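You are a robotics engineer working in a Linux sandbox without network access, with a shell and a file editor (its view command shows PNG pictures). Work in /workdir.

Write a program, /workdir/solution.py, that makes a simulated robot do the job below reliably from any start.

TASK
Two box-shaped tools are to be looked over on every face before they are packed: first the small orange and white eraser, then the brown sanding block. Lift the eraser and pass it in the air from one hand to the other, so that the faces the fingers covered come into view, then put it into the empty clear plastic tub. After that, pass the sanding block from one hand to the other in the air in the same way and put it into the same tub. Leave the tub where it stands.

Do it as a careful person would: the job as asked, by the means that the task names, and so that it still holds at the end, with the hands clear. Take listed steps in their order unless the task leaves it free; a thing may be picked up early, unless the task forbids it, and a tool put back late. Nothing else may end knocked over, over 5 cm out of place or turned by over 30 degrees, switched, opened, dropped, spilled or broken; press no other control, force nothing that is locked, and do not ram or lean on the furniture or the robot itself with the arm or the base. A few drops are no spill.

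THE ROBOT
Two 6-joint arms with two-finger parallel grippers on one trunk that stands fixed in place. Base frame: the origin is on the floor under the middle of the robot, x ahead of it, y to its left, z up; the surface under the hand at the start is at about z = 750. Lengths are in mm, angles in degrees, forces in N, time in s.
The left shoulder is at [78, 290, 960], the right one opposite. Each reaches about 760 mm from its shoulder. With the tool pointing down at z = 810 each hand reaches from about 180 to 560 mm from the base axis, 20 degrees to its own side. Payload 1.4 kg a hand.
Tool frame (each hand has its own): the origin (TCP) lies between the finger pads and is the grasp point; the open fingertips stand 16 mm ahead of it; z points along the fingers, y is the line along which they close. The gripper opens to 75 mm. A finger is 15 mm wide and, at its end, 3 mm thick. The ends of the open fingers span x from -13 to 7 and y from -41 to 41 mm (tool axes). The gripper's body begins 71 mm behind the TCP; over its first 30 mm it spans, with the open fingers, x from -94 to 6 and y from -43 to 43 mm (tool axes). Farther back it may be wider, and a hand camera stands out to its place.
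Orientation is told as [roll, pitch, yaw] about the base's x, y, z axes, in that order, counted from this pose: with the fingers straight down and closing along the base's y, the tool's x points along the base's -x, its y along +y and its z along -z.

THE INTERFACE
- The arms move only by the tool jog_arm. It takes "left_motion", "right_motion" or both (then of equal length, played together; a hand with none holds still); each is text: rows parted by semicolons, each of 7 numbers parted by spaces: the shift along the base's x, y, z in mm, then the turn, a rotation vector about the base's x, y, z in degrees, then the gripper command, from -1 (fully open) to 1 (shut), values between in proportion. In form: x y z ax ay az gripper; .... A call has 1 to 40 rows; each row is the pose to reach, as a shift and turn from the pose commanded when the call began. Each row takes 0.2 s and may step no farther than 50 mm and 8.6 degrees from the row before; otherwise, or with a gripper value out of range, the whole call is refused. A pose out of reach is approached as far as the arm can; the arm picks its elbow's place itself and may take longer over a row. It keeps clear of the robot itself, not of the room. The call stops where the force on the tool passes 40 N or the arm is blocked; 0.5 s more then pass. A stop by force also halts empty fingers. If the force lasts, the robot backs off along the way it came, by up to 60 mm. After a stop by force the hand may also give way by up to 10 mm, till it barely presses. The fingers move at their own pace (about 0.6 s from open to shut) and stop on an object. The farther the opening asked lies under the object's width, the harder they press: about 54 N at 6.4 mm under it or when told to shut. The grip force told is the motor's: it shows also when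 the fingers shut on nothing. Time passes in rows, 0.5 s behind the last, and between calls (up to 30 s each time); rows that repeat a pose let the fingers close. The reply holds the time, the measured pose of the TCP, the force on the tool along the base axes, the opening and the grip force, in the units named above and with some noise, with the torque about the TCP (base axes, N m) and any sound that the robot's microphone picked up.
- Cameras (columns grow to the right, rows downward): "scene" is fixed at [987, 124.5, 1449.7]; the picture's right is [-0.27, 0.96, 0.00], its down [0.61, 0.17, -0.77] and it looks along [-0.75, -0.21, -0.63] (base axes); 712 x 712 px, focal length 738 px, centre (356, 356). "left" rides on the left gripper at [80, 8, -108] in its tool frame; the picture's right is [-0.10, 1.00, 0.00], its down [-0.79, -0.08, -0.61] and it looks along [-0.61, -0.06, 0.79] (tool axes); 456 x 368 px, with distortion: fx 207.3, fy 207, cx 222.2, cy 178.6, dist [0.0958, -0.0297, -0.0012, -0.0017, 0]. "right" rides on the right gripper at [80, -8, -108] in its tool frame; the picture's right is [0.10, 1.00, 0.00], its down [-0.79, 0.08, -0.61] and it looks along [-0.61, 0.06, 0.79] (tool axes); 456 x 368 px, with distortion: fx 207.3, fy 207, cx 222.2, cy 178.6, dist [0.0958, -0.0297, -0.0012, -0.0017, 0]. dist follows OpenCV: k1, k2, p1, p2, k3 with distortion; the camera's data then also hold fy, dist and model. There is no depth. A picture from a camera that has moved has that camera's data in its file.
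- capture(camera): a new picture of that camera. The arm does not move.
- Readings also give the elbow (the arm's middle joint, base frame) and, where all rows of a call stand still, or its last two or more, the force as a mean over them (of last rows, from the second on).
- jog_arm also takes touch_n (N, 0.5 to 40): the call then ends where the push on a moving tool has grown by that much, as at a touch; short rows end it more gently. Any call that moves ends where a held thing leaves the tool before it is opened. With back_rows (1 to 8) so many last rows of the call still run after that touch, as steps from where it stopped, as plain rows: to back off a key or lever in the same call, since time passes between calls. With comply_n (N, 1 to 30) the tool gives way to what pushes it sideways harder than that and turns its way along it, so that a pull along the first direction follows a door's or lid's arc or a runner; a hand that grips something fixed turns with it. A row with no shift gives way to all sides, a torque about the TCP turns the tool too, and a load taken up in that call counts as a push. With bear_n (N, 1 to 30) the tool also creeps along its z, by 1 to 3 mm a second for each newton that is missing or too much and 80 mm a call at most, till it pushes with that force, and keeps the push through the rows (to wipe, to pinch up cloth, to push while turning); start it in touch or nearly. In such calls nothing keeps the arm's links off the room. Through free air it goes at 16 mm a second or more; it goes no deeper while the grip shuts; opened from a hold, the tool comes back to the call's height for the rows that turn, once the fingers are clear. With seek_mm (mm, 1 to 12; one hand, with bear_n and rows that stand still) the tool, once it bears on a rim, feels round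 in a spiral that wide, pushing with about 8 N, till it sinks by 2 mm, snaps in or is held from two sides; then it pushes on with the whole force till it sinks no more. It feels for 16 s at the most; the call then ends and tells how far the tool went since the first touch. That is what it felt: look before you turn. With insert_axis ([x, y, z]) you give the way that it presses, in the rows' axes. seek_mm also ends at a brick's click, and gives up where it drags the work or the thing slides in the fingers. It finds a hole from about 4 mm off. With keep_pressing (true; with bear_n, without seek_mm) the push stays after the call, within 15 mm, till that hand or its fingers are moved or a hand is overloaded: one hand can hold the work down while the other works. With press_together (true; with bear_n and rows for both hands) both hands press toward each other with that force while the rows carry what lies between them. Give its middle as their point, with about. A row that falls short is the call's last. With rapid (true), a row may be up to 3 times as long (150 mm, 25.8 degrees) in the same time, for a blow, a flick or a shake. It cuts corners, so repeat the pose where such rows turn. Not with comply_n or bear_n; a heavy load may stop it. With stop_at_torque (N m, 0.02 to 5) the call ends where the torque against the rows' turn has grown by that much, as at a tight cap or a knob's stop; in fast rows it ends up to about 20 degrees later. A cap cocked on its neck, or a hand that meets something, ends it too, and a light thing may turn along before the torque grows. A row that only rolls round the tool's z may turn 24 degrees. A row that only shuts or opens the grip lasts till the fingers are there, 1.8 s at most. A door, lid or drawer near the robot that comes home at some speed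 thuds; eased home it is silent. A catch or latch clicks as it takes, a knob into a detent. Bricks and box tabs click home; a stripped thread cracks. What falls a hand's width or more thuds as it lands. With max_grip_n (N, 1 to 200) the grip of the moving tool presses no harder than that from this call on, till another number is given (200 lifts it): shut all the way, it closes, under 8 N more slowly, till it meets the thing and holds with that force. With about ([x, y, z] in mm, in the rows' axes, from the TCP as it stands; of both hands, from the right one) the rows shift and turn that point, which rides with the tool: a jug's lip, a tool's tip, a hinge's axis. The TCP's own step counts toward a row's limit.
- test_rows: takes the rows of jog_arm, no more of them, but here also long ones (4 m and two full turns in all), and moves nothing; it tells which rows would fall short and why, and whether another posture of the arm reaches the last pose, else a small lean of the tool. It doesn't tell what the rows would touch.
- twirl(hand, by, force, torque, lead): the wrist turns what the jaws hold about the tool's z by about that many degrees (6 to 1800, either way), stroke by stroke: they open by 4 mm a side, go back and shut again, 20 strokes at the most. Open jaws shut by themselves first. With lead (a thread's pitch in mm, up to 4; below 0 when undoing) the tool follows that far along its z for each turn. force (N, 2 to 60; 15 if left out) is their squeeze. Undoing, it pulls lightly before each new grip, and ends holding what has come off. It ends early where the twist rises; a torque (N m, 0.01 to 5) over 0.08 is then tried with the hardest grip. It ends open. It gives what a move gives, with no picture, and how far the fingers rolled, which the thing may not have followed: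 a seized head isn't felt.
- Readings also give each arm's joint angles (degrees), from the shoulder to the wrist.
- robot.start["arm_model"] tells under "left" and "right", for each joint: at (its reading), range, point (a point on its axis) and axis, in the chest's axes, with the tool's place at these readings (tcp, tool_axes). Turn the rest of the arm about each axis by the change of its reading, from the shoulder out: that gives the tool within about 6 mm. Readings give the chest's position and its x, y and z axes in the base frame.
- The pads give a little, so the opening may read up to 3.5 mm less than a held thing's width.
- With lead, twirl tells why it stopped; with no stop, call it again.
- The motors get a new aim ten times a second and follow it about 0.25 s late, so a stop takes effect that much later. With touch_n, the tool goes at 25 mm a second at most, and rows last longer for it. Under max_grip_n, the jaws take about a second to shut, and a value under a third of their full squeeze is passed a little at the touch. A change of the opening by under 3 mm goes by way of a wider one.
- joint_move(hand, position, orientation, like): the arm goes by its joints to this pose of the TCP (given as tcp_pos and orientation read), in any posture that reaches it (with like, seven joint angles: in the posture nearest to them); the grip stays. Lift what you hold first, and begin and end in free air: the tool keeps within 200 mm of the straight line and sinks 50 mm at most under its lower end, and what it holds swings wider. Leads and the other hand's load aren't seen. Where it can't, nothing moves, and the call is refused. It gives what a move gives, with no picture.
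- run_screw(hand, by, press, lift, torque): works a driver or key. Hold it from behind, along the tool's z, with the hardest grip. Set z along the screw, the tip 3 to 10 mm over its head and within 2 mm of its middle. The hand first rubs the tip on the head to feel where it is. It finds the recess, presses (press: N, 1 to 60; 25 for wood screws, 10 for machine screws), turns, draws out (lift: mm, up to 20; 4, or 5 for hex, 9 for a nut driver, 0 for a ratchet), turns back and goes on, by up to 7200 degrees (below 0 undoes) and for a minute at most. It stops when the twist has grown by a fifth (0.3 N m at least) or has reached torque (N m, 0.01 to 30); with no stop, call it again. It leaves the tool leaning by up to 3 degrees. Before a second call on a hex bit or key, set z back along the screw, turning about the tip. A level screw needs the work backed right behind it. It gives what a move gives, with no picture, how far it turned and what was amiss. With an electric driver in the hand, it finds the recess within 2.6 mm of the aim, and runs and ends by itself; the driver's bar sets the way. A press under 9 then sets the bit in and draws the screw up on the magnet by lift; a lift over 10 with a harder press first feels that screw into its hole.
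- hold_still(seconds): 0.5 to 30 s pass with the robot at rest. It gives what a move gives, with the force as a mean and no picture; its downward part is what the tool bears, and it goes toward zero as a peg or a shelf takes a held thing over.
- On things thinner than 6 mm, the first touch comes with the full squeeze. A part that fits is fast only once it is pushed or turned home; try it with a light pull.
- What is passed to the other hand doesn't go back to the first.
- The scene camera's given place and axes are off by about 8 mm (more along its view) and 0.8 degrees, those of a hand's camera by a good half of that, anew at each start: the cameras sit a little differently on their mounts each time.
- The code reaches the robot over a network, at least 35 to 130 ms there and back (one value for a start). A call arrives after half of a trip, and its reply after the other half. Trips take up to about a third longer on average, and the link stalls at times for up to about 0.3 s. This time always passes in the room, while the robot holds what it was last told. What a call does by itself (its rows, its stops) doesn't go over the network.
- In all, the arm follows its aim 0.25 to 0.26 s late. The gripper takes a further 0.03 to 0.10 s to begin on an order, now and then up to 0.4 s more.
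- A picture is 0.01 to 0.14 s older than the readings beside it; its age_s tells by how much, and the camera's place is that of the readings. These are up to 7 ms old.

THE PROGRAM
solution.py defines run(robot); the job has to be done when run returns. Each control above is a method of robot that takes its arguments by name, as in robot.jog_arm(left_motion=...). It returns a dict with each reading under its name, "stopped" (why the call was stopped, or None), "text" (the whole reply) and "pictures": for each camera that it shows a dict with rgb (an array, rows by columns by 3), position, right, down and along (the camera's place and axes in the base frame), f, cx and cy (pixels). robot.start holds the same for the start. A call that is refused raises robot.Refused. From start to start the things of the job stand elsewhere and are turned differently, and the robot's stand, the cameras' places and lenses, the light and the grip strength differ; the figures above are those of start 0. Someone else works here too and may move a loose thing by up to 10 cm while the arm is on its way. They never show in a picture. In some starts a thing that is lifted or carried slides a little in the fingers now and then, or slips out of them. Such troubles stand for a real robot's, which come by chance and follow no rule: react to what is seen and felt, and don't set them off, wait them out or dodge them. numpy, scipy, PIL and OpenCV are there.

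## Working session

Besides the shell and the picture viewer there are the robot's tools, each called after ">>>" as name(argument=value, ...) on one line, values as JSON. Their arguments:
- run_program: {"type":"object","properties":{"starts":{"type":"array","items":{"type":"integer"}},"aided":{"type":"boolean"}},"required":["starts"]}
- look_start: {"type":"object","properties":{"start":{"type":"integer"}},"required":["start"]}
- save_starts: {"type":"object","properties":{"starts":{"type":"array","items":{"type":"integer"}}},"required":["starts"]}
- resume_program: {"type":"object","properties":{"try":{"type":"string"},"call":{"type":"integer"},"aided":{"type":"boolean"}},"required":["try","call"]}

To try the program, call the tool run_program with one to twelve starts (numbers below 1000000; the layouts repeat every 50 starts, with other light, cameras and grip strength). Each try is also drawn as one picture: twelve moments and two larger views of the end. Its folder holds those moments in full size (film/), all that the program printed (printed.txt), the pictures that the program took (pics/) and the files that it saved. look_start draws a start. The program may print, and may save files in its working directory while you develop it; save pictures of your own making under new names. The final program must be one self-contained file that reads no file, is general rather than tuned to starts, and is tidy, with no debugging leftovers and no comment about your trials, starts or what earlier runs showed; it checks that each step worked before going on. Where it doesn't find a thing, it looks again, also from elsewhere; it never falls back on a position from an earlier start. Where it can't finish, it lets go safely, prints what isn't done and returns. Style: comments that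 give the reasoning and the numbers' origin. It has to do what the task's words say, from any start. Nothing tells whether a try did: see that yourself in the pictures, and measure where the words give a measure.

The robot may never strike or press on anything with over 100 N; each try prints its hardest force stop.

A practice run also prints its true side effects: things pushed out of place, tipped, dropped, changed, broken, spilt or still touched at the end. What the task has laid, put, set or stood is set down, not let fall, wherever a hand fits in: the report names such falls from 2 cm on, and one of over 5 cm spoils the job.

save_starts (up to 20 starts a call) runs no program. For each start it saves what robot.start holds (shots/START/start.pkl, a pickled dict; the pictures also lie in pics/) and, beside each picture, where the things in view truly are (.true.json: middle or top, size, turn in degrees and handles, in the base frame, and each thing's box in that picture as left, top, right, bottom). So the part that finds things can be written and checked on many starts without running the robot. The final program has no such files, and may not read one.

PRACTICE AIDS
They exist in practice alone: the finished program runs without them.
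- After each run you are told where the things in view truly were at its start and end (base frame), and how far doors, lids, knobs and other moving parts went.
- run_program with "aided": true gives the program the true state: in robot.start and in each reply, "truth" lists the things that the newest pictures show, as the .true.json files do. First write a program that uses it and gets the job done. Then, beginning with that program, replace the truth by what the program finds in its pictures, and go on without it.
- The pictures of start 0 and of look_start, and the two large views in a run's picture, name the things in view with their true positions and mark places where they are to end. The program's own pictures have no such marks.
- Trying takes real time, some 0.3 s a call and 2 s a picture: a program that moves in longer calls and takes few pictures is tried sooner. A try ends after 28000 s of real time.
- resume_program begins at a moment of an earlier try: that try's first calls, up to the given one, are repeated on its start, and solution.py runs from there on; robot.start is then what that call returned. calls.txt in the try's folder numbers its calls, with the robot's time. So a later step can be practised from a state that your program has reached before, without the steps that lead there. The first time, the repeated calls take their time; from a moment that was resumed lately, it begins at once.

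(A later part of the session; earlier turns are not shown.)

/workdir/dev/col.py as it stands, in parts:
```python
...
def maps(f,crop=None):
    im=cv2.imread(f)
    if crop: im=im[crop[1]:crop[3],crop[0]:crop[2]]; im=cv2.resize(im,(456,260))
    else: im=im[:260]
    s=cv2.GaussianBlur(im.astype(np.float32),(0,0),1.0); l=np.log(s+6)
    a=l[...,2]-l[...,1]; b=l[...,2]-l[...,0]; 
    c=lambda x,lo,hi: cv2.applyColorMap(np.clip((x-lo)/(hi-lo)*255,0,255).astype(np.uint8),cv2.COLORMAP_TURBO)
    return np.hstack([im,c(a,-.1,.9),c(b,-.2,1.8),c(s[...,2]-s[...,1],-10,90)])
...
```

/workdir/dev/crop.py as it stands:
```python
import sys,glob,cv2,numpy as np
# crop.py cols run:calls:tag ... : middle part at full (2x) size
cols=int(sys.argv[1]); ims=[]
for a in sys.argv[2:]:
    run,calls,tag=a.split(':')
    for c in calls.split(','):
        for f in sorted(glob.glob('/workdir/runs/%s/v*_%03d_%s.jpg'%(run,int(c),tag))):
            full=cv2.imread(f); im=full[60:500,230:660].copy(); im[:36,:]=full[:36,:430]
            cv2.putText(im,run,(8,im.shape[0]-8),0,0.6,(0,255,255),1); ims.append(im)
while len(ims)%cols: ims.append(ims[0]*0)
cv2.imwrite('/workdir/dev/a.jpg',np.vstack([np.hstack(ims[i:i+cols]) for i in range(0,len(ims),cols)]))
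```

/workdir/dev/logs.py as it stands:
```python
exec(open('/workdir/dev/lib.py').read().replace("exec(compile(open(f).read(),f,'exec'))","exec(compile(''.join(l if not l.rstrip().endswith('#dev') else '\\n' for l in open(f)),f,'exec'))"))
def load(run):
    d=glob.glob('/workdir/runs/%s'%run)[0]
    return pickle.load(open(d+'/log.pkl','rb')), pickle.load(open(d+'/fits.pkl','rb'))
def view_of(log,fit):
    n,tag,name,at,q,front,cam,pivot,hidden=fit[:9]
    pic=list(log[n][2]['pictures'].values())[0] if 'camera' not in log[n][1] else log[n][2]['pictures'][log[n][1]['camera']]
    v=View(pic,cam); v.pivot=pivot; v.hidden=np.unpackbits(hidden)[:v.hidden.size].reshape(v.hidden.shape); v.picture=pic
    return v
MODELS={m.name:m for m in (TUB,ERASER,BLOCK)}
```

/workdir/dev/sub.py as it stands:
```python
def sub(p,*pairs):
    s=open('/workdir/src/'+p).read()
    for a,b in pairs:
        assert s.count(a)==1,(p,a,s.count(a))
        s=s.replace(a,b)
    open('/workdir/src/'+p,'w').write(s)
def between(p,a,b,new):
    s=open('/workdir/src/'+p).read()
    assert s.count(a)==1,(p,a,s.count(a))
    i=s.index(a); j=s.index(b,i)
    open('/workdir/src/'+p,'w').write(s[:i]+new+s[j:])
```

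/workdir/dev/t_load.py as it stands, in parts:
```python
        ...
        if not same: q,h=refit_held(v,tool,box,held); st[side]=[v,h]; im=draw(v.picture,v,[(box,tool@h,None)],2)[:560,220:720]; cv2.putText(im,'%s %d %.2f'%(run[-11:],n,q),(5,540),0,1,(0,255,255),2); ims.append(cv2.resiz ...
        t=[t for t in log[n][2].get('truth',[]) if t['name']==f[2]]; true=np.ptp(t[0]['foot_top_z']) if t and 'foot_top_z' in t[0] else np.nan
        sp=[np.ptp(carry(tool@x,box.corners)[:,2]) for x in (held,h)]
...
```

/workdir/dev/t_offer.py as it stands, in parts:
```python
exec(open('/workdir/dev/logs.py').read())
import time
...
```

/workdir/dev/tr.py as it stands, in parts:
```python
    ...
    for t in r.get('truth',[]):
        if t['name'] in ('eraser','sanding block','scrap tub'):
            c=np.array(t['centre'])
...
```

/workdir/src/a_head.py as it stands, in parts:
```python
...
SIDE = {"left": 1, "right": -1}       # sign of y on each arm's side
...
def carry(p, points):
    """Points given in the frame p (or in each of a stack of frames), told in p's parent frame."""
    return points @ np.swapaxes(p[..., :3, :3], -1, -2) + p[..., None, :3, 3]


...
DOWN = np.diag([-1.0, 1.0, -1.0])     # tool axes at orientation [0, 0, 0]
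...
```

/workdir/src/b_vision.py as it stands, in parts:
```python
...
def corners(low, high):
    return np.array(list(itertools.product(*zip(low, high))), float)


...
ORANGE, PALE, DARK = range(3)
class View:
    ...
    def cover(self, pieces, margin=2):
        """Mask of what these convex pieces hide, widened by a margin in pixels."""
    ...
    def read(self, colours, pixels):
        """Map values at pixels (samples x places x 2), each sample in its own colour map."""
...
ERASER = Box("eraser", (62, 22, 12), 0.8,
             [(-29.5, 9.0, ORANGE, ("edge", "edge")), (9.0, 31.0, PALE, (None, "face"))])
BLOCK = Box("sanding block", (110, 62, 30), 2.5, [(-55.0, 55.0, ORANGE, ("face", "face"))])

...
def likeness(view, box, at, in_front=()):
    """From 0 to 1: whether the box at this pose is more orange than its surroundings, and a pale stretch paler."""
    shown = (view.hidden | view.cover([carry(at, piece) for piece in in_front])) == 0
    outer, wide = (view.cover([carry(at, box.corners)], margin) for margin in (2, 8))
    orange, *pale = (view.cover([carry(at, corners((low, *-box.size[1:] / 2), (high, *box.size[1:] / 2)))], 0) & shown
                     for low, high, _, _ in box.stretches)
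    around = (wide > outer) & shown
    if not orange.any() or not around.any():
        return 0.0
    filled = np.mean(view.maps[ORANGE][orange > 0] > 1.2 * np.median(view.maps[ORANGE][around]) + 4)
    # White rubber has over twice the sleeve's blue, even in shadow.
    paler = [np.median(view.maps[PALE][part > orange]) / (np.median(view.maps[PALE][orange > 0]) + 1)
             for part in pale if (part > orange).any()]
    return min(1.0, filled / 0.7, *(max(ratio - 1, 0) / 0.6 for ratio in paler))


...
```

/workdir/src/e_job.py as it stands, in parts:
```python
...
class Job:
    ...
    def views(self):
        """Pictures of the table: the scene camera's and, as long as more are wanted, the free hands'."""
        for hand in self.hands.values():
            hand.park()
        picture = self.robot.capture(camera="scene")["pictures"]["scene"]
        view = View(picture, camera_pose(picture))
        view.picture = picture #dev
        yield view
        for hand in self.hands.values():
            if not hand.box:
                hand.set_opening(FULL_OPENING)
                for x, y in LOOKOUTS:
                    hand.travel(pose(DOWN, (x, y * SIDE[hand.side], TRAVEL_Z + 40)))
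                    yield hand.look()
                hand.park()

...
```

```bash
cd /workdir/dev; cat > audit.py <<'EOF'
exec(open('/workdir/dev/logs.py').read())
np.set_printoptions(precision=0,suppress=True,linewidth=200)
for run in sorted(sum((glob.glob('/workdir/runs/'+a) for a in sys.argv[1:]),[])):
    try: log,fits=load(run.split('/')[-1])
    except Exception: continue
    T=[]; cur={}
    for name,k,r in log:
        cur=dict(cur); cur.update({t['name']:t for t in r.get('truth',[])}); T.append(cur)
    grip={'left':-1,'right':-1}; out=[]; fmax=(0,0)
    for n,(name,k,r) in enumerate(log):
        for s in SIDE:
            if s+'_force' in r and np.linalg.norm(r[s+'_force'])>fmax[0]: fmax=(np.linalg.norm(r[s+'_force']),n)
            m=k.get(s+'_motion')
            if not m: continue
            g=float(m.split(';')[-1].split()[-1])
            if g!=grip[s] and (g==1 or grip[s]==1):
                b='eraser' if min(r[s+'_opening'],log[n-1][2].get(s+'_opening',99) if 'pictures' not in log[n-1][2] or s+'_opening' in log[n-1][2] else 99)<25 else 'sanding block'
                if b not in T[n-1]: grip[s]=g; continue
                a,c=T[n-1][b],T[n][b]; mv=np.linalg.norm(np.subtract(a['centre'],c['centre']))
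                foot=a.get('foot_top_z',[np.nan])[0]
                if g==1: out.append('%d %s%s shut mv%.0f'%(n,s[0],b[0],mv))
                elif foot<800: out.append('%d %s%s DOWN foot%.0f tilt%s mv%.0f'%(n,s[0],b[0],foot-754,a.get('tilt'),mv))
                else: out.append('%d %s%s open mv%.0f'%(n,s[0],b[0],mv))
            grip[s]=g
    tubs=np.array([t['scrap tub']['centre'] for t in T if 'scrap tub' in t])
    st=open(run+'/notes.txt').read().count('STALL')
    print(run[-11:],'tub %.0f'%np.linalg.norm(tubs-tubs[0],axis=1).max(),'F %.0f@%d'%fmax,'stalls',st,'|',' | '.join(out))
EOF
python3 audit.py '01[89]*'; grep -v '    go\|  steer\|travel off' ../runs/019_start15/notes.txt | sed -n '1,45p' | cut -c1-170
```

```text
018_start10 tub 0 F 15@121 stalls 0 | 24 re shut mv1 | 42 le shut mv2 | 44 rs DOWN foot-4 tilt0 mv0 | 58 le DOWN foot3 tilt64 mv9 | 77 ls shut mv1 | 94 rs shut mv0 | 96 ls open mv1 | 148 rs DOWN foot0 tilt82 mv11
018_start11 tub 0 F 15@44 stalls 0 | 18 re shut mv1 | 34 le shut mv1 | 36 rs DOWN foot-4 tilt0 mv0 | 55 le DOWN foot0 tilt100 mv2 | 103 ls shut mv1 | 123 rs shut mv1 | 125 ls open mv0 | 145 rs DOWN foot0 tilt82 mv4
018_start12 tub 0 F 17@116 stalls 0 | 19 re shut mv5 | 43 le shut mv1 | 45 rs DOWN foot-4 tilt0 mv0 | 63 le DOWN foot6 tilt100 mv9 | 79 ls shut mv2 | 97 rs shut mv0 | 99 ls open mv1 | 128 rs DOWN foot0 tilt96 mv6
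018_start17 tub 0 F 14@117 stalls 0 | 15 re shut mv1 | 35 le shut mv1 | 37 rs DOWN foot-4 tilt0 mv0 | 55 le DOWN foot1 tilt99 mv3 | 73 ls shut mv1 | 97 rs shut mv1 | 99 ls open mv1 | 119 rs DOWN foot1 tilt103 mv17
018_start20 tub 0 F 16@58 stalls 0 | 19 re shut mv2 | 41 le shut mv0 | 43 rs DOWN foot-4 tilt0 mv0 | 62 le DOWN foot0 tilt116 mv11 | 82 ls shut mv1 | 101 rs shut mv0 | 103 ls open mv0 | 133 rs DOWN foot2 tilt89 mv13
018_start30 tub 0 F 13@171 stalls 1 | 22 re shut mv9 | 28 re DOWN foot-4 tilt0 mv0 | 49 re shut mv1 | 91 le shut mv0 | 93 rs DOWN foot-4 tilt0 mv0 | 110 le DOWN foot0 tilt100 mv3 | 126 ls shut mv1 | 148 rs shut mv1 | 150 ls open mv1 | 172 rs DOWN foot0 tilt96 mv11
018_start35 tub 0 F 13@72 stalls 0 | 28 re shut mv1 | 50 le shut mv0 | 52 rs DOWN foot-4 tilt0 mv0 | 72 le DOWN foot1 tilt100 mv5 | 86 ls shut mv0 | 106 rs shut mv0 | 108 ls open mv0 | 128 rs DOWN foot0 tilt94 mv6
/018_start7 tub 0 F 16@119 stalls 0 | 25 re shut mv1 | 43 le shut mv1 | 45 rs DOWN foot-4 tilt0 mv0 | 58 le DOWN foot0 tilt101 mv5 | 78 ls shut mv1 | 96 rs shut mv1 | 98 ls open mv0 | 135 rs DOWN foot0 tilt87 mv13
019_start13 tub 0 F 13@96 stalls 0 | 14 re shut mv0 | 32 le shut mv0 | 34 rs DOWN foot-4 tilt0 mv0 | 47 le DOWN foot0 tilt101 mv1 | 62 ls shut mv0 | 81 rs shut mv0 | 83 ls open mv0 | 102 rs DOWN foot0 tilt82 mv7
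019_start14 tub 0 F 13@120 stalls 0 | 19 re shut mv1 | 39 le shut mv0 | 41 rs DOWN foot-4 tilt0 mv0 | 55 le DOWN foot2 tilt101 mv6 | 67 ls shut mv1 | 71 le DOWN foot0 tilt90 mv0 | 88 ls shut mv1 | 109 rs shut mv0 | 111 ls open mv0 | 131 rs DOWN foot1 tilt91 mv6
019_start15 tub 0 F 11@70 stalls 0 | 25 re shut mv1 | 31 re DOWN foot-4 tilt0 mv0 | 45 re shut mv1 | 62 le shut mv0 | 64 rs DOWN foot-4 tilt0 mv0 | 77 le DOWN foot0 tilt100 mv5 | 96 ls shut mv1 | 114 rs shut mv1 | 116 ls open mv0 | 133 rs DOWN foot2 tilt86 mv5
019_start16 tub 0 F 13@94 stalls 0 | 16 re shut mv3 | 35 le shut mv0 | 37 rs DOWN foot-4 tilt0 mv0 | 50 le DOWN foot0 tilt79 mv6 | 68 ls shut mv1 | 88 rs shut mv0 | 90 ls open mv0 | 109 rs DOWN foot1 tilt93 mv4
019_start18 tub 0 F 13@48 stalls 0 | 17 re shut mv4 | 35 le shut mv1 | 37 rs DOWN foot-4 tilt0 mv0 | 49 le DOWN foot0 tilt78 mv6 | 65 ls shut mv3 | 83 rs shut mv0 | 85 ls open mv0 | 103 rs DOWN foot0 tilt90 mv4
019_start19 tub 0 F 12@129 stalls 0 | 15 re shut mv1 | 32 le shut mv0 | 34 rs DOWN foot-4 tilt0 mv0 | 48 le DOWN foot0 tilt101 mv4 | 73 ls shut mv2 | 77 le DOWN foot0 tilt90 mv0 | 95 ls shut mv1 | 117 rs shut mv0 | 119 ls open mv0 | 139 rs DOWN foot0 tilt95 mv4
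019_start21 tub 0 F 13@114 stalls 0 | 30 re shut mv1 | 48 le shut mv1 | 50 rs DOWN foot-4 tilt0 mv0 | 63 le DOWN foot0 tilt100 mv3 | 84 ls shut mv1 | 103 rs shut mv1 | 105 ls open mv0 | 126 rs DOWN foot3 tilt82 mv8
019_start22 tub 0 F 14@14 stalls 0 | 23 re shut mv1 | 40 le shut mv1 | 42 rs DOWN foot-4 tilt0 mv0 | 57 le DOWN foot0 tilt101 mv3 | 74 ls shut mv1 | 93 rs shut mv1 | 95 ls open mv2 | 111 rs DOWN foot0 tilt94 mv2
019_start24 tub 0 F 11@10 stalls 0 | 14 re shut mv0 | 32 le shut mv0 | 34 rs DOWN foot-4 tilt0 mv0 | 46 le DOWN foot0 tilt101 mv2 | 67 ls shut mv1 | 83 rs shut mv1 | 85 ls open mv0 | 105 rs DOWN foot0 tilt84 mv5
019_start26 tub 0 F 12@15 stalls 0 | 20 re shut mv0 | 38 le shut mv1 | 40 rs DOWN foot-4 tilt0 mv0 | 55 le DOWN foot0 tilt77 mv4 | 73 ls shut mv1 | 93 rs shut mv1 | 95 ls open mv0 | 111 rs DOWN foot0 tilt86 mv4
[0] left mount 0.76
[0] right mount 0.81
[3] board [582.   0. 750.]
[3] survey tub 0.89 (array([360.7,  37.7, 750. ]), 2)
[3] survey sanding block 0.95 (array([442.8, 305.6, 765. ]), 2)
[3] survey eraser 0.95 (array([ 479.1, -253.7,  756. ]), 2)
[3] grasps [('left', np.float64(6699.2), -66, 40), ('right', np.float64(0.9), 27, 21)]
[6] hover 1.00 [ 9.7 -0.6 -2.2] [ 0.7  0.5 -3.5]
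[6] nearboard [  -2.  -253.7    0. ]
[6] neartub 0.90 [ 2.9 11.9 -4.3]
[6] grasp right 1.13 26.58 20.15 [-7.4  0.2] [1. 0.]
[8] watch eraser 0.89 [-0.6  0.6 -1.2] [ 0.8 -0.4  0.2]
[10] watch eraser 0.87 [0.3 0.3 0.7] [-0.1 -0.3  0.2]
[12] watch eraser 0.22 [-4.6  5.3  6.2] [-0.1 -0.5 -0.2]
[12] TROUBLE the eraser is not where the right hand last saw it
[16] board [582.   0. 750.]
[16] survey tub 0.90 (array([360.7,  37.7, 750. ]), 2)
[16] survey sanding block 0.96 (array([442.8, 305.7, 765. ]), 2)
[16] survey eraser 1.00 (array([ 525.1, -188.8,  756. ]), 2)
[16] grasps [('left', np.float64(5877.7), -61, 19), ('right', np.float64(10.2), 48, 12)]
[18] hover 1.00 [ 6.8 -1.8  5.7] [-0.5  0.3 -4.3]
[18] nearboard [  -6.  -188.8    0. ]
[18] neartub 0.93 [-1.2 10.7  1.4]
[18] grasp right 44.39 35.21 12.01 [-16.5   0.4] [ 0.9 30.6]
[20] watch eraser 1.00 [ 1.  -0.6 -1.4] [ 0.1 -0.  -0.1]
[22] watch eraser 1.00 [-1.2  0.2 -0.7] [ 0.7 -0.4 -0.2]
[24] watch eraser 1.00 [-0.1  0.5 -0.7] [ 0.2 -0.6  0. ]
[25] closed right 20.90 [-7.8  0.  14. ]
[28] passing 99.33 9.72 -8.44 [ 4.5 26.8 40.1  0.1 -0.2  0.3] pitch -0.71 [21.3  0.   8. ]
[28] aside 0.00 41.81 75.14 [-18.8  -0. ] [50.7 11.5 -0.   0. ]
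[32] TROUBLE the eraser could not be passed as it was held
[33] grasps [('left', np.float64(4713.4), -53, 23), ('right', np.float64(0.6), 27, 44)]
[36] hover 1.00 [ 2.7  4.8 -0.5] [-0.8  0.5 -2. ]
[36] nearboard [   2. -230.    0.]
[36] neartub 0.92 [10.3  9.   1.3]
[36] grasp right 0.79 26.91 46.92 [-6.1  0.3] [1. 0.]
[38] watch eraser 1.00 [-3.4 -0.5  2.1] [-0.2 -0.5  0.2]
[42] watch eraser 1.00 [-0.  -0.1  0.1] [-0.2 -0.4 -0.2]
[44] watch eraser 1.00 [-0.6  0.1 -0.4] [ 0.3 -0.2  0.4]
[45] closed right 20.90 [19.8  0.   9. ]
[48] passing 56.34 14.38 12.52 [-10.8  -8.5  23.4   0.1  -0.1   0.3] pitch -0.71 [10.4  0.   8. ]
[53] pass 120.00 1.00 [ 5.   3.5 -7.4] [-4.8 -5.5  2.1]
[55] pass 75.00 1.00 [  2.6  -7.9 -11.9] [-1.  -1.6 -2.4]
[57] watch eraser 0.96 [-0.2 -0.6  1. ] [-1.  -0.1  0.1]
[60] watch eraser 0.89 [ 0.2 -1.2  0.1] [-0.5 -0.  -0. ]
```

View /workdir/runs/019_start26/film.png

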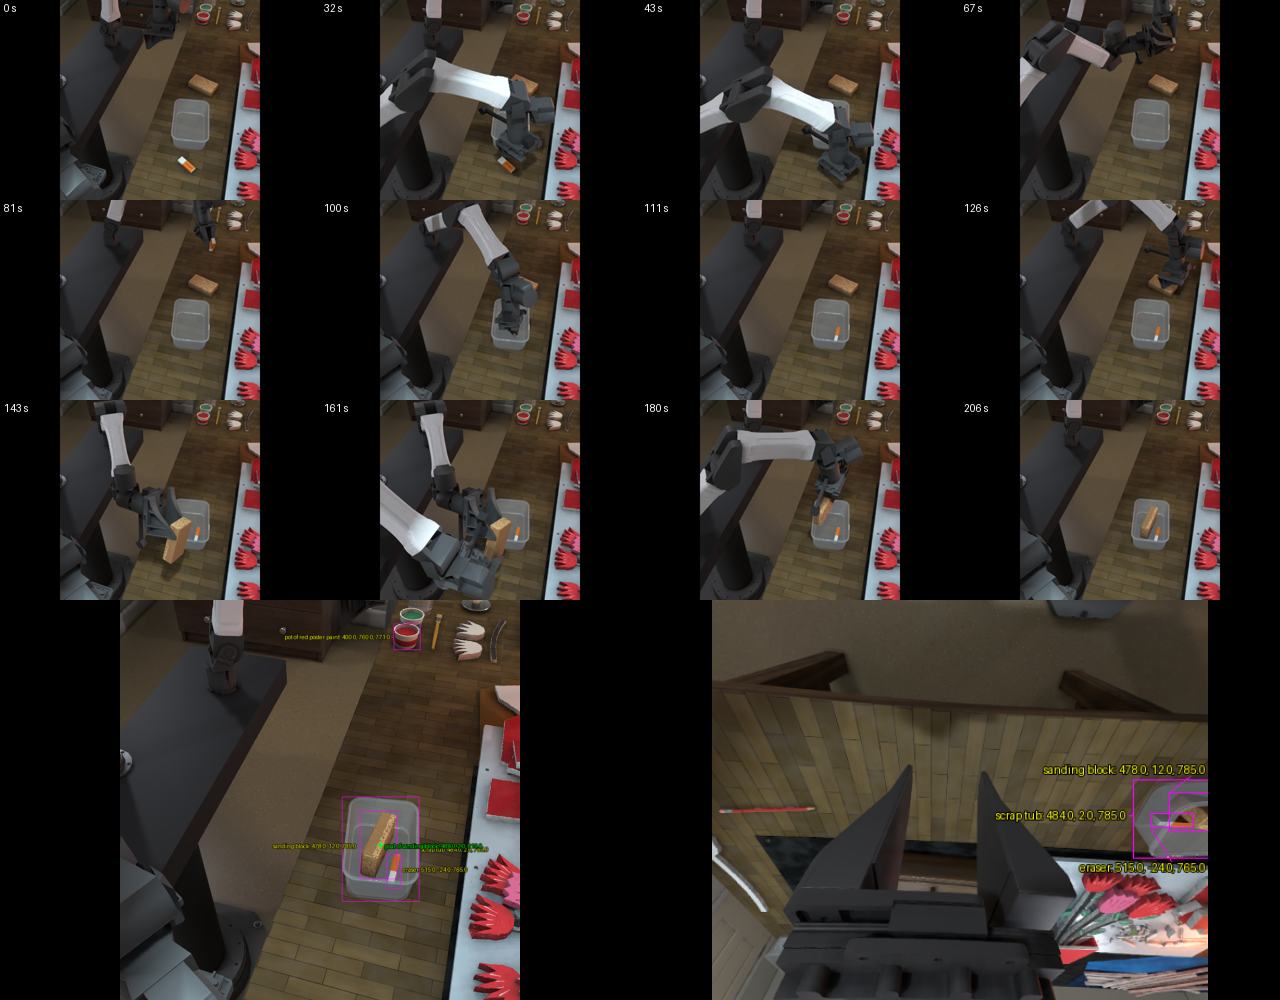

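>>> run_program(starts=[27,29,31,32,33,34,36,38,39,53,56,75], aided=true)

```text
start 27: the program ran to its end; ended at 209 s after 114 calls; force stops 0; side effects: none; picture: runs/020_start27/film.png
truly, at the start (base frame, mm): eraser middle [507.0, -201.0, 756.0], turned 92.0 degrees; scrap tub middle [383.0, -32.0, 785.0], turned -102.0 degrees; sanding block middle [456.0, 287.0, 765.0], turned 159.0 degrees; foam offcut middle [678.0, 183.0, 789.0], turned 3.0 degrees
truly, at the end (base frame, mm): eraser middle [365.0, 8.0, 765.0], turned -102.0 degrees; scrap tub middle [383.0, -32.0, 785.0], turned -102.0 degrees; sanding block middle [393.0, -47.0, 785.0], turned 77.0 degrees; wooden box lid middle [700.0, -476.0, 819.0], turned to -0.0 degrees (shut 0.0, open 100.0); wooden box middle [700.0, -476.0, 781.0], turned 85.0 degrees
truly, parts that move: wooden box lid turns from 0 (shut) to 100 (open) degrees: -0 at the start, -0 to -0 on the way, -0 at the end
The eraser has shifted in the left hand.
Done: the eraser was passed from hand to hand and is in the tub.
Done: the sanding block was passed from hand to hand and is in the tub.

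start 29: the program ran to its end; ended at 276 s after 142 calls; force stops 0; side effects: none; picture: runs/020_start29/film.png
truly, at the start (base frame, mm): eraser middle [553.0, -321.0, 756.0], turned -37.0 degrees; scrap tub middle [477.0, -7.0, 785.0], turned -30.0 degrees; sanding block middle [523.0, 223.0, 765.0], turned -97.0 degrees
truly, at the end (base frame, mm): eraser middle [436.0, -13.0, 765.0], turned 150.0 degrees; scrap tub middle [477.0, -7.0, 785.0], turned -30.0 degrees; sanding block middle [488.0, -4.0, 785.0], turned 143.0 degrees
truly, parts that move: wooden box lid turns from 0 (shut) to 100 (open) degrees: -0 at the start, -0 to -0 on the way, -0 at the end
The sanding block has shifted in the left hand.
The sanding block has shifted in the right hand.
Done: the eraser was passed from hand to hand and is in the tub.
Done: the sanding block was passed from hand to hand and is in the tub.

start 31: the program ran to its end; ended at 204 s after 110 calls; force stops 0; side effects: none; picture: runs/020_start31/film.png
truly, at the start (base frame, mm): eraser middle [460.0, -286.0, 756.0], turned 75.0 degrees; scrap tub middle [387.0, -54.0, 785.0], turned 146.0 degrees; sanding block middle [480.0, 348.0, 765.0], turned 170.0 degrees; foam offcut middle [679.0, 251.0, 819.0], turned 96.0 degrees; foam offcut middle [678.0, 133.0, 789.0], turned 2.0 degrees
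truly, at the end (base frame, mm): eraser middle [347.0, -58.0, 765.0], turned 147.0 degrees; scrap tub middle [387.0, -54.0, 785.0], turned 146.0 degrees; sanding block middle [397.0, -50.0, 785.0], turned -46.0 degrees; wooden box lid middle [700.0, -526.0, 819.0], turned to -0.0 degrees (shut 0.0, open 100.0)
truly, parts that move: wooden box lid turns from 0 (shut) to 100 (open) degrees: -0 at the start, -0 to -0 on the way, -0 at the end
Done: the eraser was passed from hand to hand and is in the tub.
Done: the sanding block was passed from hand to hand and is in the tub.

start 32: the program ran to its end; ended at 252 s after 118 calls; force stops 0; side effects: none; picture: runs/020_start32/film.png
truly, at the start (base frame, mm): eraser middle [425.0, -194.0, 756.0], turned 125.0 degrees; scrap tub middle [509.0, -19.0, 785.0], turned -35.0 degrees; sanding block middle [460.0, 180.0, 765.0], turned 20.0 degrees
truly, at the end (base frame, mm): eraser middle [475.0, -29.0, 765.0], turned -36.0 degrees; scrap tub middle [509.0, -19.0, 785.0], turned -35.0 degrees; sanding block middle [510.0, -11.0, 785.0], turned -33.0 degrees
truly, parts that move: wooden box lid turns from 0 (shut) to 100 (open) degrees: -0 at the start, -0 to -0 on the way, -0 at the end
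The eraser is not where the right hand last saw it.
Done: the eraser was passed from hand to hand and is in the tub.
Done: the sanding block was passed from hand to hand and is in the tub.

start 33: the program ran to its end; ended at 259 s after 130 calls; force stops 0; side effects: none; picture: runs/020_start33/film.png
truly, at the start (base frame, mm): eraser middle [524.0, -329.0, 756.0], turned 104.0 degrees; scrap tub middle [486.0, 56.0, 785.0], turned -95.0 degrees; sanding block middle [492.0, 288.0, 765.0], turned 27.0 degrees
truly, at the end (base frame, mm): eraser middle [513.0, 35.0, 765.0], turned 78.0 degrees; scrap tub middle [486.0, 56.0, 785.0], turned -95.0 degrees; sanding block middle [489.0, 62.0, 785.0], turned -109.0 degrees; pot of red poster paint middle [400.0, 710.0, 771.0], turned 90.0 degrees; pot of green poster paint middle [400.0, 800.0, 771.0], turned 90.0 degrees; unpainted foam flower head middle [570.0, 711.0, 759.0], turned 104.0 degrees; flat paint brush middle [475.0, 790.0, 755.0], turned 92.0 degrees
truly, parts that move: wooden box lid turns from 0 (shut) to 100 (open) degrees: -0 at the start, -0 to -0 on the way, -0 at the end
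The left hand does not see the eraser.
Done: the eraser was passed from hand to hand and is in the tub.
Done: the sanding block was passed from hand to hand and is in the tub.

start 34: the program ran to its end; ended at 214 s after 114 calls; force stops 0; side effects: none; picture: runs/020_start34/film.png
truly, at the start (base frame, mm): eraser middle [389.0, -241.0, 756.0], turned -96.0 degrees; scrap tub middle [394.0, -47.0, 785.0], turned 101.0 degrees; sanding block middle [515.0, 301.0, 765.0], turned 175.0 degrees
truly, at the end (base frame, mm): eraser middle [362.0, -35.0, 765.0], turned 103.0 degrees; scrap tub middle [394.0, -47.0, 785.0], turned 101.0 degrees; sanding block middle [402.0, -41.0, 785.0], turned 103.0 degrees
truly, parts that move: wooden box lid turns from 0 (shut) to 100 (open) degrees: -0 at the start, -0 to -0 on the way, -0 at the end
Done: the eraser was passed from hand to hand and is in the tub.
Done: the sanding block was passed from hand to hand and is in the tub.

start 36: the program ran to its end; ended at 198 s after 104 calls; force stops 0; side effects: none; picture: runs/020_start36/film.png
truly, at the start (base frame, mm): eraser middle [530.0, -215.0, 756.0], turned -94.0 degrees; scrap tub middle [367.0, -61.0, 785.0], turned -6.0 degrees; sanding block middle [424.0, 270.0, 765.0], turned -51.0 degrees; foam offcut middle [679.0, 201.0, 819.0], turned 96.0 degrees; foam offcut middle [678.0, 83.0, 789.0], turned 3.0 degrees
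truly, at the end (base frame, mm): eraser middle [339.0, -88.0, 765.0], turned 173.0 degrees; scrap tub middle [367.0, -61.0, 785.0], turned -6.0 degrees; sanding block middle [356.0, -52.0, 785.0], turned 170.0 degrees; wooden box lid middle [700.0, -576.0, 819.0], turned to -0.0 degrees (shut 0.0, open 100.0)
truly, parts that move: wooden box lid turns from 0 (shut) to 100 (open) degrees: -0 at the start, -0 to -0 on the way, -0 at the end
Done: the eraser was passed from hand to hand and is in the tub.
Done: the sanding block was passed from hand to hand and is in the tub.

start 38: the program ran to its end; ended at 222 s after 126 calls; force stops 0; side effects: none; picture: runs/020_start38/film.png
truly, at the start (base frame, mm): eraser middle [505.0, -166.0, 756.0], turned -107.0 degrees; scrap tub middle [421.0, -8.0, 785.0], turned 27.0 degrees; sanding block middle [467.0, 229.0, 765.0], turned -56.0 degrees
truly, at the end (base frame, mm): eraser middle [406.0, -46.0, 765.0], turned 28.0 degrees; scrap tub middle [421.0, -8.0, 785.0], turned 27.0 degrees; sanding block middle [423.0, 8.0, 785.0], turned -159.0 degrees; pot of red poster paint middle [400.0, 710.0, 771.0], turned 90.0 degrees; pot of green poster paint middle [400.0, 800.0, 771.0], turned 90.0 degrees; unpainted foam flower head middle [569.0, 711.0, 759.0], turned 104.0 degrees; flat paint brush middle [475.0, 790.0, 755.0], turned 92.0 degrees
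truly, parts that move: wooden box lid turns from 0 (shut) to 100 (open) degrees: -0 at the start, -0 to -0 on the way, -0 at the end
The eraser has shifted in the left hand.
Done: the eraser was passed from hand to hand and is in the tub.
Done: the sanding block was passed from hand to hand and is in the tub.

start 39: the program ran to its end; ended at 271 s after 136 calls; force stops 0; side effects: none; picture: runs/020_start39/film.png
truly, at the start (base frame, mm): eraser middle [420.0, -234.0, 756.0], turned 50.0 degrees; scrap tub middle [424.0, 33.0, 785.0], turned 69.0 degrees; sanding block middle [441.0, 244.0, 765.0], turned 93.0 degrees
truly, at the end (base frame, mm): eraser middle [444.0, 9.0, 765.0], turned 68.0 degrees; scrap tub middle [424.0, 33.0, 785.0], turned 69.0 degrees; sanding block middle [413.0, 41.0, 785.0], turned -123.0 degrees
truly, parts that move: wooden box lid turns from 0 (shut) to 100 (open) degrees: -0 at the start, -0 to -0 on the way, -0 at the end
The left hand was stopped: stopped in row 7 (left hand): the held thing left the tool; the commanded pose is now the measured one.
The sanding block has shifted in the left hand.
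Done: the eraser was passed from hand to hand and is in the tub.
Done: the sanding block was passed from hand to hand and is in the tub.

start 53: the program ran to its end; ended at 221 s after 120 calls; force stops 0; side effects: none; picture: runs/020_start53/film.png
truly, at the start (base frame, mm): eraser middle [583.0, -227.0, 756.0], turned 159.0 degrees; scrap tub middle [462.0, -34.0, 785.0], turned -142.0 degrees; sanding block middle [491.0, 292.0, 765.0], turned 85.0 degrees
truly, at the end (base frame, mm): eraser middle [455.0, -77.0, 765.0], turned 39.0 degrees; scrap tub middle [462.0, -34.0, 785.0], turned -142.0 degrees; sanding block middle [457.0, -26.0, 785.0], turned 26.0 degrees
truly, parts that move: wooden box lid turns from 0 (shut) to 100 (open) degrees: -0 at the start, -0 to -0 on the way, -0 at the end
Done: the eraser was passed from hand to hand and is in the tub.
Done: the sanding block was passed from hand to hand and is in the tub.

start 56: the program ran to its end; ended at 255 s after 136 calls; force stops 0; side effects: none; picture: runs/020_start56/film.png
truly, at the start (base frame, mm): eraser middle [547.0, -214.0, 756.0], turned 44.0 degrees; scrap tub middle [449.0, -70.0, 785.0], turned 96.0 degrees; sanding block middle [377.0, 220.0, 765.0], turned -14.0 degrees
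truly, at the end (base frame, mm): eraser middle [480.0, -92.0, 765.0], turned 90.0 degrees; scrap tub middle [449.0, -70.0, 785.0], turned 96.0 degrees; sanding block middle [445.0, -68.0, 785.0], turned -90.0 degrees; pot of red poster paint middle [350.0, 710.0, 771.0], turned 90.0 degrees; unpainted foam flower head middle [520.0, 711.0, 759.0], turned 104.0 degrees; pot of green poster paint middle [350.0, 800.0, 771.0], turned 90.0 degrees; wooden box lid middle [700.0, -526.0, 819.0], turned to -0.0 degrees (shut 0.0, open 100.0); flat paint brush middle [425.0, 790.0, 755.0], turned 92.0 degrees
truly, parts that move: wooden box lid turns from 0 (shut) to 100 (open) degrees: -0 at the start, -0 to -0 on the way, -0 at the end
The eraser could not be passed as it was held.
Done: the eraser was passed from hand to hand and is in the tub.
Done: the sanding block was passed from hand to hand and is in the tub.

start 75: the program ran to its end; ended at 255 s after 124 calls; force stops 0; side effects: none; picture: runs/020_start75/film.png
truly, at the start (base frame, mm): eraser middle [530.0, -163.0, 756.0], turned 168.0 degrees; scrap tub middle [583.0, 46.0, 785.0], turned 120.0 degrees; sanding block middle [528.0, 335.0, 765.0], turned 39.0 degrees
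truly, at the end (base frame, mm): eraser middle [579.0, 100.0, 765.0], turned -43.0 degrees; scrap tub middle [583.0, 46.0, 785.0], turned 120.0 degrees; sanding block middle [587.0, 31.0, 785.0], turned 141.0 degrees
truly, parts that move: wooden box lid turns from 0 (shut) to 100 (open) degrees: -0 at the start, -0 to -0 on the way, -0 at the end
The eraser is not where the right hand last saw it.
Done: the eraser was passed from hand to hand and is in the tub.
Done: the sanding block was passed from hand to hand and is in the tub.
```

```bash
cd /workdir/dev; sed -i "s/elif foot<800:/elif foot<800 and not (b[0]=='s' and foot<752):/" audit.py; python3 audit.py '020*' | sed 's/| [0-9]* rs open mv0//'; grep -v '    go\|  steer\|travel off' ../runs/020_start33/notes.txt | sed -n '/closed right/,/closed left/p' | head -24 | cut -c1-170; python3 crop.py 4 $(for f in ../runs/020_start33/v*_pass.jpg; do b=$(basename $f); echo 020_start33:$((10#$(echo $b | cut -d_ -f2))):pass; done | head -6)
```

```text
020_start27 tub 0 F 13@50 stalls 0 | 20 re shut mv1 | 39 le shut mv0  | 56 le DOWN foot0 tilt98 mv5 | 74 ls shut mv1 | 92 rs shut mv0 | 94 ls open mv0 | 110 rs DOWN foot0 tilt89 mv4
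020_start29 tub 0 F 13@19 stalls 0 | 33 re shut mv0 | 56 le shut mv1  | 73 le DOWN foot0 tilt101 mv3 | 91 ls shut mv1 | 111 rs shut mv0 | 113 ls open mv0 | 138 rs DOWN foot6 tilt83 mv9
020_start31 tub 0 F 11@40 stalls 0 | 14 re shut mv0 | 32 le shut mv2  | 50 le DOWN foot0 tilt100 mv2 | 69 ls shut mv2 | 88 rs shut mv1 | 90 ls open mv0 | 106 rs DOWN foot0 tilt95 mv5
020_start32 tub 0 F 15@106 stalls 0 | 24 re shut mv0 | 40 le shut mv1  | 61 le DOWN foot0 tilt101 mv5 | 76 ls shut mv0 | 93 rs shut mv1 | 95 ls open mv1 | 114 rs DOWN foot0 tilt83 mv5
020_start33 tub 0 F 14@68 stalls 0 | 14 re shut mv4 | 51 le shut mv1  | 70 le DOWN foot0 tilt78 mv6 | 84 ls shut mv1 | 103 rs shut mv0 | 105 ls open mv1 | 126 rs DOWN foot8 tilt81 mv17
020_start34 tub 0 F 10@56 stalls 0 | 15 re shut mv1 | 34 le shut mv2  | 50 le DOWN foot0 tilt101 mv2 | 70 ls shut mv2 | 89 rs shut mv0 | 91 ls open mv0 | 110 rs DOWN foot0 tilt87 mv3
020_start36 tub 0 F 10@63 stalls 0 | 11 re shut mv3 | 30 le shut mv1  | 43 le DOWN foot0 tilt101 mv3 | 59 ls shut mv1 | 80 rs shut mv0 | 82 ls open mv1 | 100 rs DOWN foot2 tilt93 mv5
020_start38 tub 0 F 13@7 stalls 0 | 17 re shut mv1 | 37 le shut mv1  | 68 le DOWN foot2 tilt99 mv4 | 83 ls shut mv1 | 102 rs shut mv1 | 104 ls open mv0 | 122 rs DOWN foot1 tilt94 mv5
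020_start39 tub 0 F 10@6 stalls 0 | 24 re shut mv2 | 42 le shut mv0  | 58 le DOWN foot0 tilt80 mv2 | 74 ls shut mv1 | 78 le DOWN foot0 tilt90 mv0 | 92 ls shut mv2 | 113 rs shut mv1 | 115 ls open mv1 | 132 rs DOWN foot7 tilt92 mv9
020_start53 tub 0 F 14@48 stalls 0 | 26 re shut mv1 | 42 le shut mv1  | 57 le DOWN foot0 tilt103 mv5 | 73 ls shut mv1 | 97 rs shut mv1 | 99 ls open mv0 | 116 rs DOWN foot2 tilt91 mv7
020_start56 tub 0 F 15@82 stalls 0 | 17 re shut mv3 | 23 re DOWN foot-4 tilt5 mv3 | 40 re shut mv1 | 64 le shut mv0  | 83 le DOWN foot0 tilt75 mv6 | 98 ls shut mv2 | 116 rs shut mv2 | 118 ls open mv0 | 132 rs DOWN foot0 tilt86 mv3
020_start75 tub 0 F 14@115 stalls 0 | 27 re shut mv1 | 46 le shut mv0  | 63 le DOWN foot0 tilt80 mv13 | 81 ls shut mv1 | 99 rs shut mv0 | 101 ls open mv0 | 120 rs DOWN foot1 tilt110 mv16
[14] closed right 21.20 [18.5 -0.  11.7]
[17] passing 32.58 18.69 13.42 [ -7.3 -20.3  21.5  -0.   -0.1   0.3] pitch -3.44 [10.8  0.   7.8]
[22] pass 120.00 1.00 [-2.  -3.3 16.5] [-0.5  1.3  0.3]
[24] pass 75.00 0.37 [ 2.8 -1.8 -9.4] [0.  0.7 0.3]
[26] pass 95.00 0.00 [ 0.9  0.7 -5.3] [-0.5  0.9  0.7]
[26] TROUBLE the left hand does not see the eraser
[30] board [654.   0. 750.]
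[30] survey tub 0.92 (array([500.7,  50. , 750. ]), 2)
[30] survey sanding block 0.99 (array([509.4, 283. , 765. ]), 2)
[31] passing 40.75 19.76 13.42 [32.9 32.2 39.2 -0.  -0.2  0.4] pitch -3.44 [10.8  0.   7.8]
[35] pass 120.00 1.00 [-8.  -1.7 17.4] [-0.8  1.1  1.1]
[37] pass 75.00 1.00 [ 4.7 -1.6 -9.8] [-0.8  1.4  0.3]
[39] watch eraser 1.00 [ 2.7  1.6 -1.8] [ 0.  -0.2 -0.4]
[42] watch eraser 1.00 [ 1.9  1.5 -2.8] [-0.   0.1  0.2]
[45] watch eraser 1.00 [ 1.5  0.2 -1.1] [-0.1  0.1 -0. ]
[47] watch eraser 1.00 [ 3.4 -1.3 -4.6] [ 0.2 -0.2 -0.1]
[51] closed left 10.90 [11.1  0.   8. ]
[103] closed right 29.20 [41.6  0.  -7.7]
[108] load right 0.81 [42.7  0.  -9.8] [-0.  25.3 -0. ] op 29.20
[108] placing 13.61 16.41 20.09 [0.7 4.1] [-18.7  -0.9  -7.7   5.6] 0.49 floor 4.00
[112] tub 0.95 [-10.2   5.7  -2.7] [-1.9 -1.4  2.5] shown 0.49
[112] placing 12.31 15.93 19.58 [1.7 4.6] [-19.3  15.9  -7.    4.8] 0.49 floor 4.00
[117] watch tub 0.58 [0.4 1.  4.1] [ 0.9 -0.1  0.5]
[121] watch tub 0.90 [ 5.1 -1.8  9.9] [-0.5 -1.8  1.3]
```

View /workdir/dev/a.jpg

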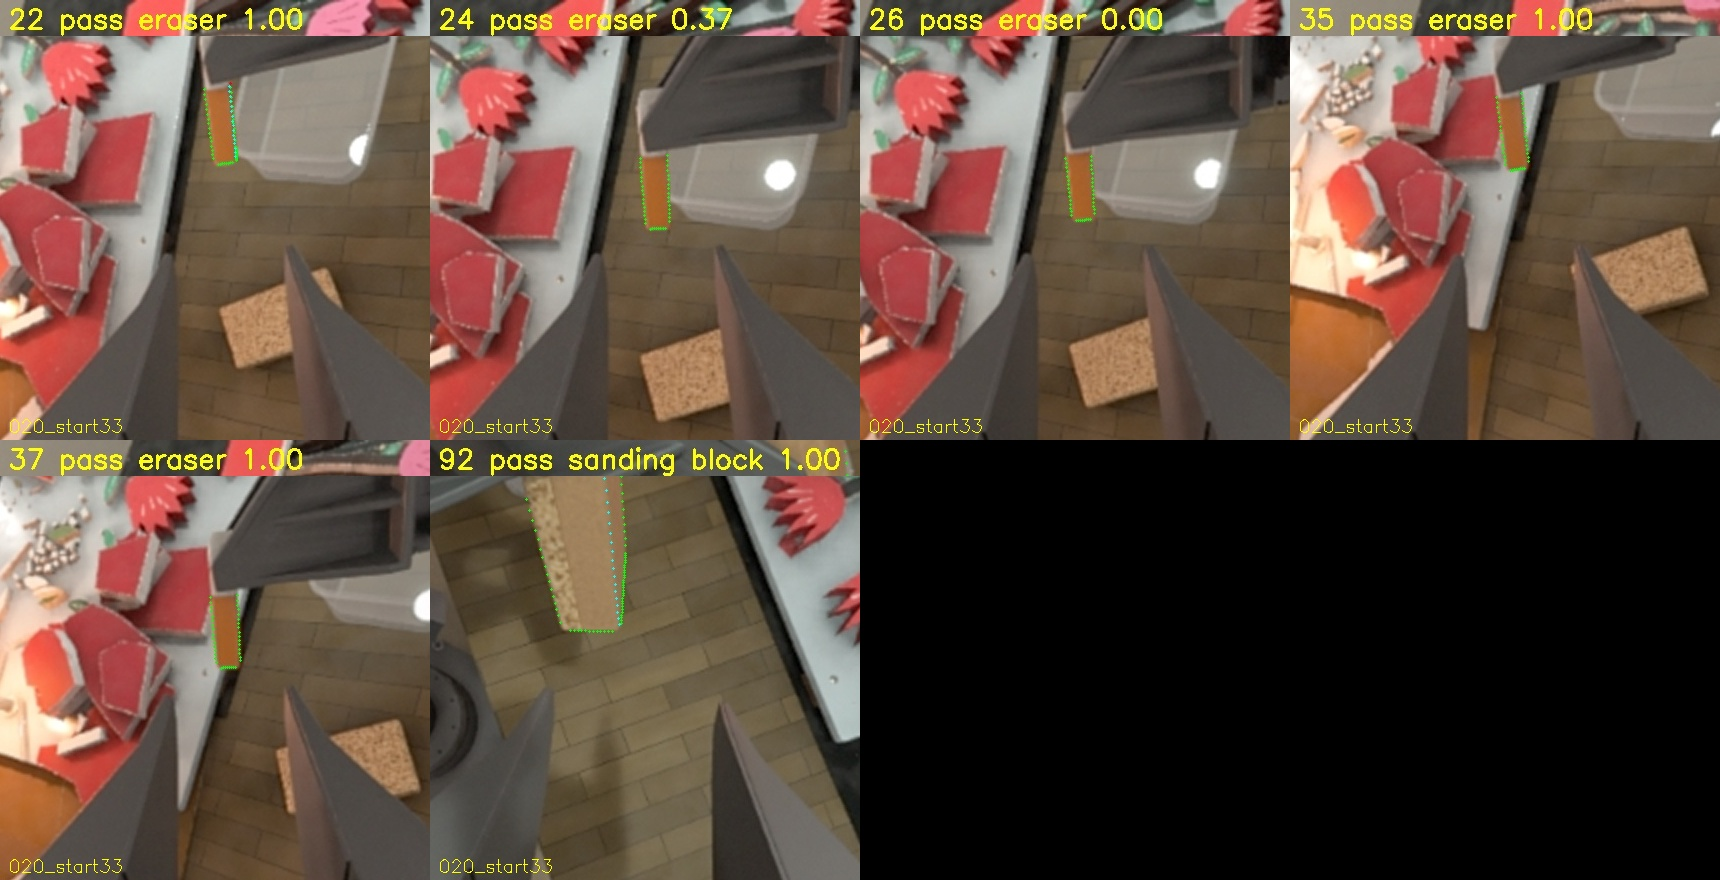

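```bash
cd /workdir/dev; cat > t1.py <<'EOF'
exec(open('/workdir/dev/logs.py').read())
for run in sorted(glob.glob('/workdir/runs/0[12][089]*')):
  log,fits=load(run.split('/')[-1])
  for f in fits:
    if f[1]=='pass' and f[2]=='eraser' and run[-11:-8] in ('018','019','020','/01','/02'):
        v=view_of(log,f); at=f[3]; box=ERASER
        shown = (v.hidden | v.cover([carry(at, piece) for piece in f[5]])) == 0
        orange,pale=(v.cover([carry(at, corners((low, *-box.size[1:] / 2), (high, *box.size[1:] / 2)))], 0) & shown for low, high, _, _ in box.stretches)
        n=(pale>orange).sum(); l=likeness(v,box,at,f[5])
        if l<1 or n<25: print(run[-11:],f[0],'q %.2f'%f[4],'like %.2f'%l,'pale px',n,'orange px',orange.sum(),'ratio %.2f'%(np.median(v.maps[PALE][pale>orange])/(np.median(v.maps[PALE][orange>0])+1) if n else -1))
EOF
python3 t1.py 2>&1 | tail -40
```

```text
/010_start4 27 q 0.81 like 0.64 pale px 439 orange px 752 ratio 1.38
/010_start4 29 q 0.72 like 0.13 pale px 403 orange px 704 ratio 1.08
018_start11 26 q 1.00 like 1.00 pale px 9 orange px 368 ratio 2.27
018_start11 28 q 1.00 like 1.00 pale px 7 orange px 442 ratio 2.27
019_start13 22 q 1.00 like 1.00 pale px 16 orange px 405 ratio 1.74
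019_start13 24 q 0.98 like 1.00 pale px 11 orange px 555 ratio 3.15
019_start14 27 q 0.99 like 1.00 pale px 10 orange px 622 ratio 1.98
019_start14 29 q 0.99 like 1.00 pale px 18 orange px 709 ratio 1.87
020_start31 22 q 1.00 like 1.00 pale px 12 orange px 456 ratio 4.92
020_start31 24 q 0.90 like 1.00 pale px 5 orange px 562 ratio 1.66
020_start33 22 q 1.00 like 1.00 pale px 9 orange px 554 ratio 2.88
020_start33 24 q 0.37 like 0.37 pale px 4 orange px 534 ratio 1.22
020_start33 26 q 0.00 like 0.00 pale px 2 orange px 457 ratio 0.52
020_start33 35 q 1.00 like 1.00 pale px 6 orange px 529 ratio 4.40
020_start33 37 q 1.00 like 1.00 pale px 3 orange px 533 ratio 6.44
020_start34 23 q 1.00 like 1.00 pale px 0 orange px 325 ratio -1.00
020_start34 25 q 1.00 like 1.00 pale px 0 orange px 472 ratio -1.00
020_start36 19 q 1.00 like 1.00 pale px 7 orange px 509 ratio 6.86
020_start36 21 q 0.99 like 1.00 pale px 6 orange px 545 ratio 7.47
020_start39 32 q 1.00 like 1.00 pale px 0 orange px 336 ratio -1.00
020_start39 34 q 1.00 like 1.00 pale px 1 orange px 533 ratio 2.07
020_start56 48 q 0.93 like 1.00 pale px 11 orange px 619 ratio 3.31
```

```bash
cd /workdir/dev; cat > ed.py <<'EOF'
exec(open('/workdir/dev/sub.py').read())
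sub('b_vision.py',('''    # White rubber has over twice the sleeve's blue, even in shadow.
''','''    # White rubber has over twice the sleeve's blue, even in shadow; a sliver of it tells nothing.
'''),('for part in pale if (part > orange).any()]','for part in pale if (part > orange).sum() > 25]'))
EOF
python3 ed.py; cat > slips.py <<'EOF'
exec(open('/workdir/dev/logs.py').read())
np.set_printoptions(precision=0,suppress=True,linewidth=200)
for run in sorted(sum((glob.glob('/workdir/runs/'+a) for a in sys.argv[1:]),[])):
    try: log,fits=load(run.split('/')[-1])
    except Exception: continue
    shut={}; T={}
    for n,(name,k,r) in enumerate(log):
        T.update({t['name']:t for t in r.get('truth',[])})
        for s in SIDE:
            m=k.get(s+'_motion')
            if not m: continue
            g=float(m.split(';')[-1].split()[-1])
            if g==1 and s not in shut: shut[s]=(r['t'],np.array(r[s+'_tcp_pos']),r[s+'_opening'])
            if g!=1: shut.pop(s,None)
            if r.get('stopped') and 'left the tool' in r['stopped'] and s in shut:
                t0,p0,op=shut[s]; b='eraser' if op<25 else 'sanding block'
                later=[t for _,_,rr in log[n+2:n+8] for t in rr.get('truth',[]) if t['name']==b]
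                print(run[-11:],n,s,b[:6],'op %.0f'%op,'after %.1f s'%(r['t']-t0),'from',p0,'at',np.array(r[s+'_tcp_pos']),'lands',(later[-1]['centre'],later[-1].get('tilt')) if later else None,'tub',T['scrap tub']['centre'][:2])
EOF
python3 slips.py '0*'
```

```text
/013_start2 15 right eraser op 21 after 2.2 s from [ 456. -282.  766.] at [ 444. -281.  858.] lands ([443.0, -276.0, 756.0], 0) tub [475.0, -34.0]
014_start23 86 right eraser op 21 after 2.7 s from [ 525. -335.  769.] at [ 491. -340.  872.] lands ([511.0, -322.0, 756.0], 180) tub [479.0, -68.0]
017_start10 92 left sandin op 61 after 2.2 s from [549. 316. 772.] at [529. 317. 853.] lands ([514.0, 321.0, 765.0], 0) tub [547.0, -27.0]
018_start30 26 right eraser op 21 after 5.0 s from [ 376. -102.  768.] at [474.  34. 940.] lands ([419.0, -32.0, 756.0], 0) tub [430.0, 88.0]
019_start14 69 left sandin op 61 after 2.2 s from [511. 167. 771.] at [497. 169. 856.] lands ([475.0, 174.0, 765.0], 0) tub [451.0, -26.0]
019_start19 75 left sandin op 61 after 2.1 s from [456. 333. 773.] at [461. 333. 870.] lands ([453.0, 302.0, 765.0], 0) tub [415.0, -4.0]
020_start39 76 left sandin op 61 after 2.4 s from [442. 269. 769.] at [442. 270. 877.] lands ([434.0, 255.0, 765.0], 0) tub [424.0, 33.0]
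```

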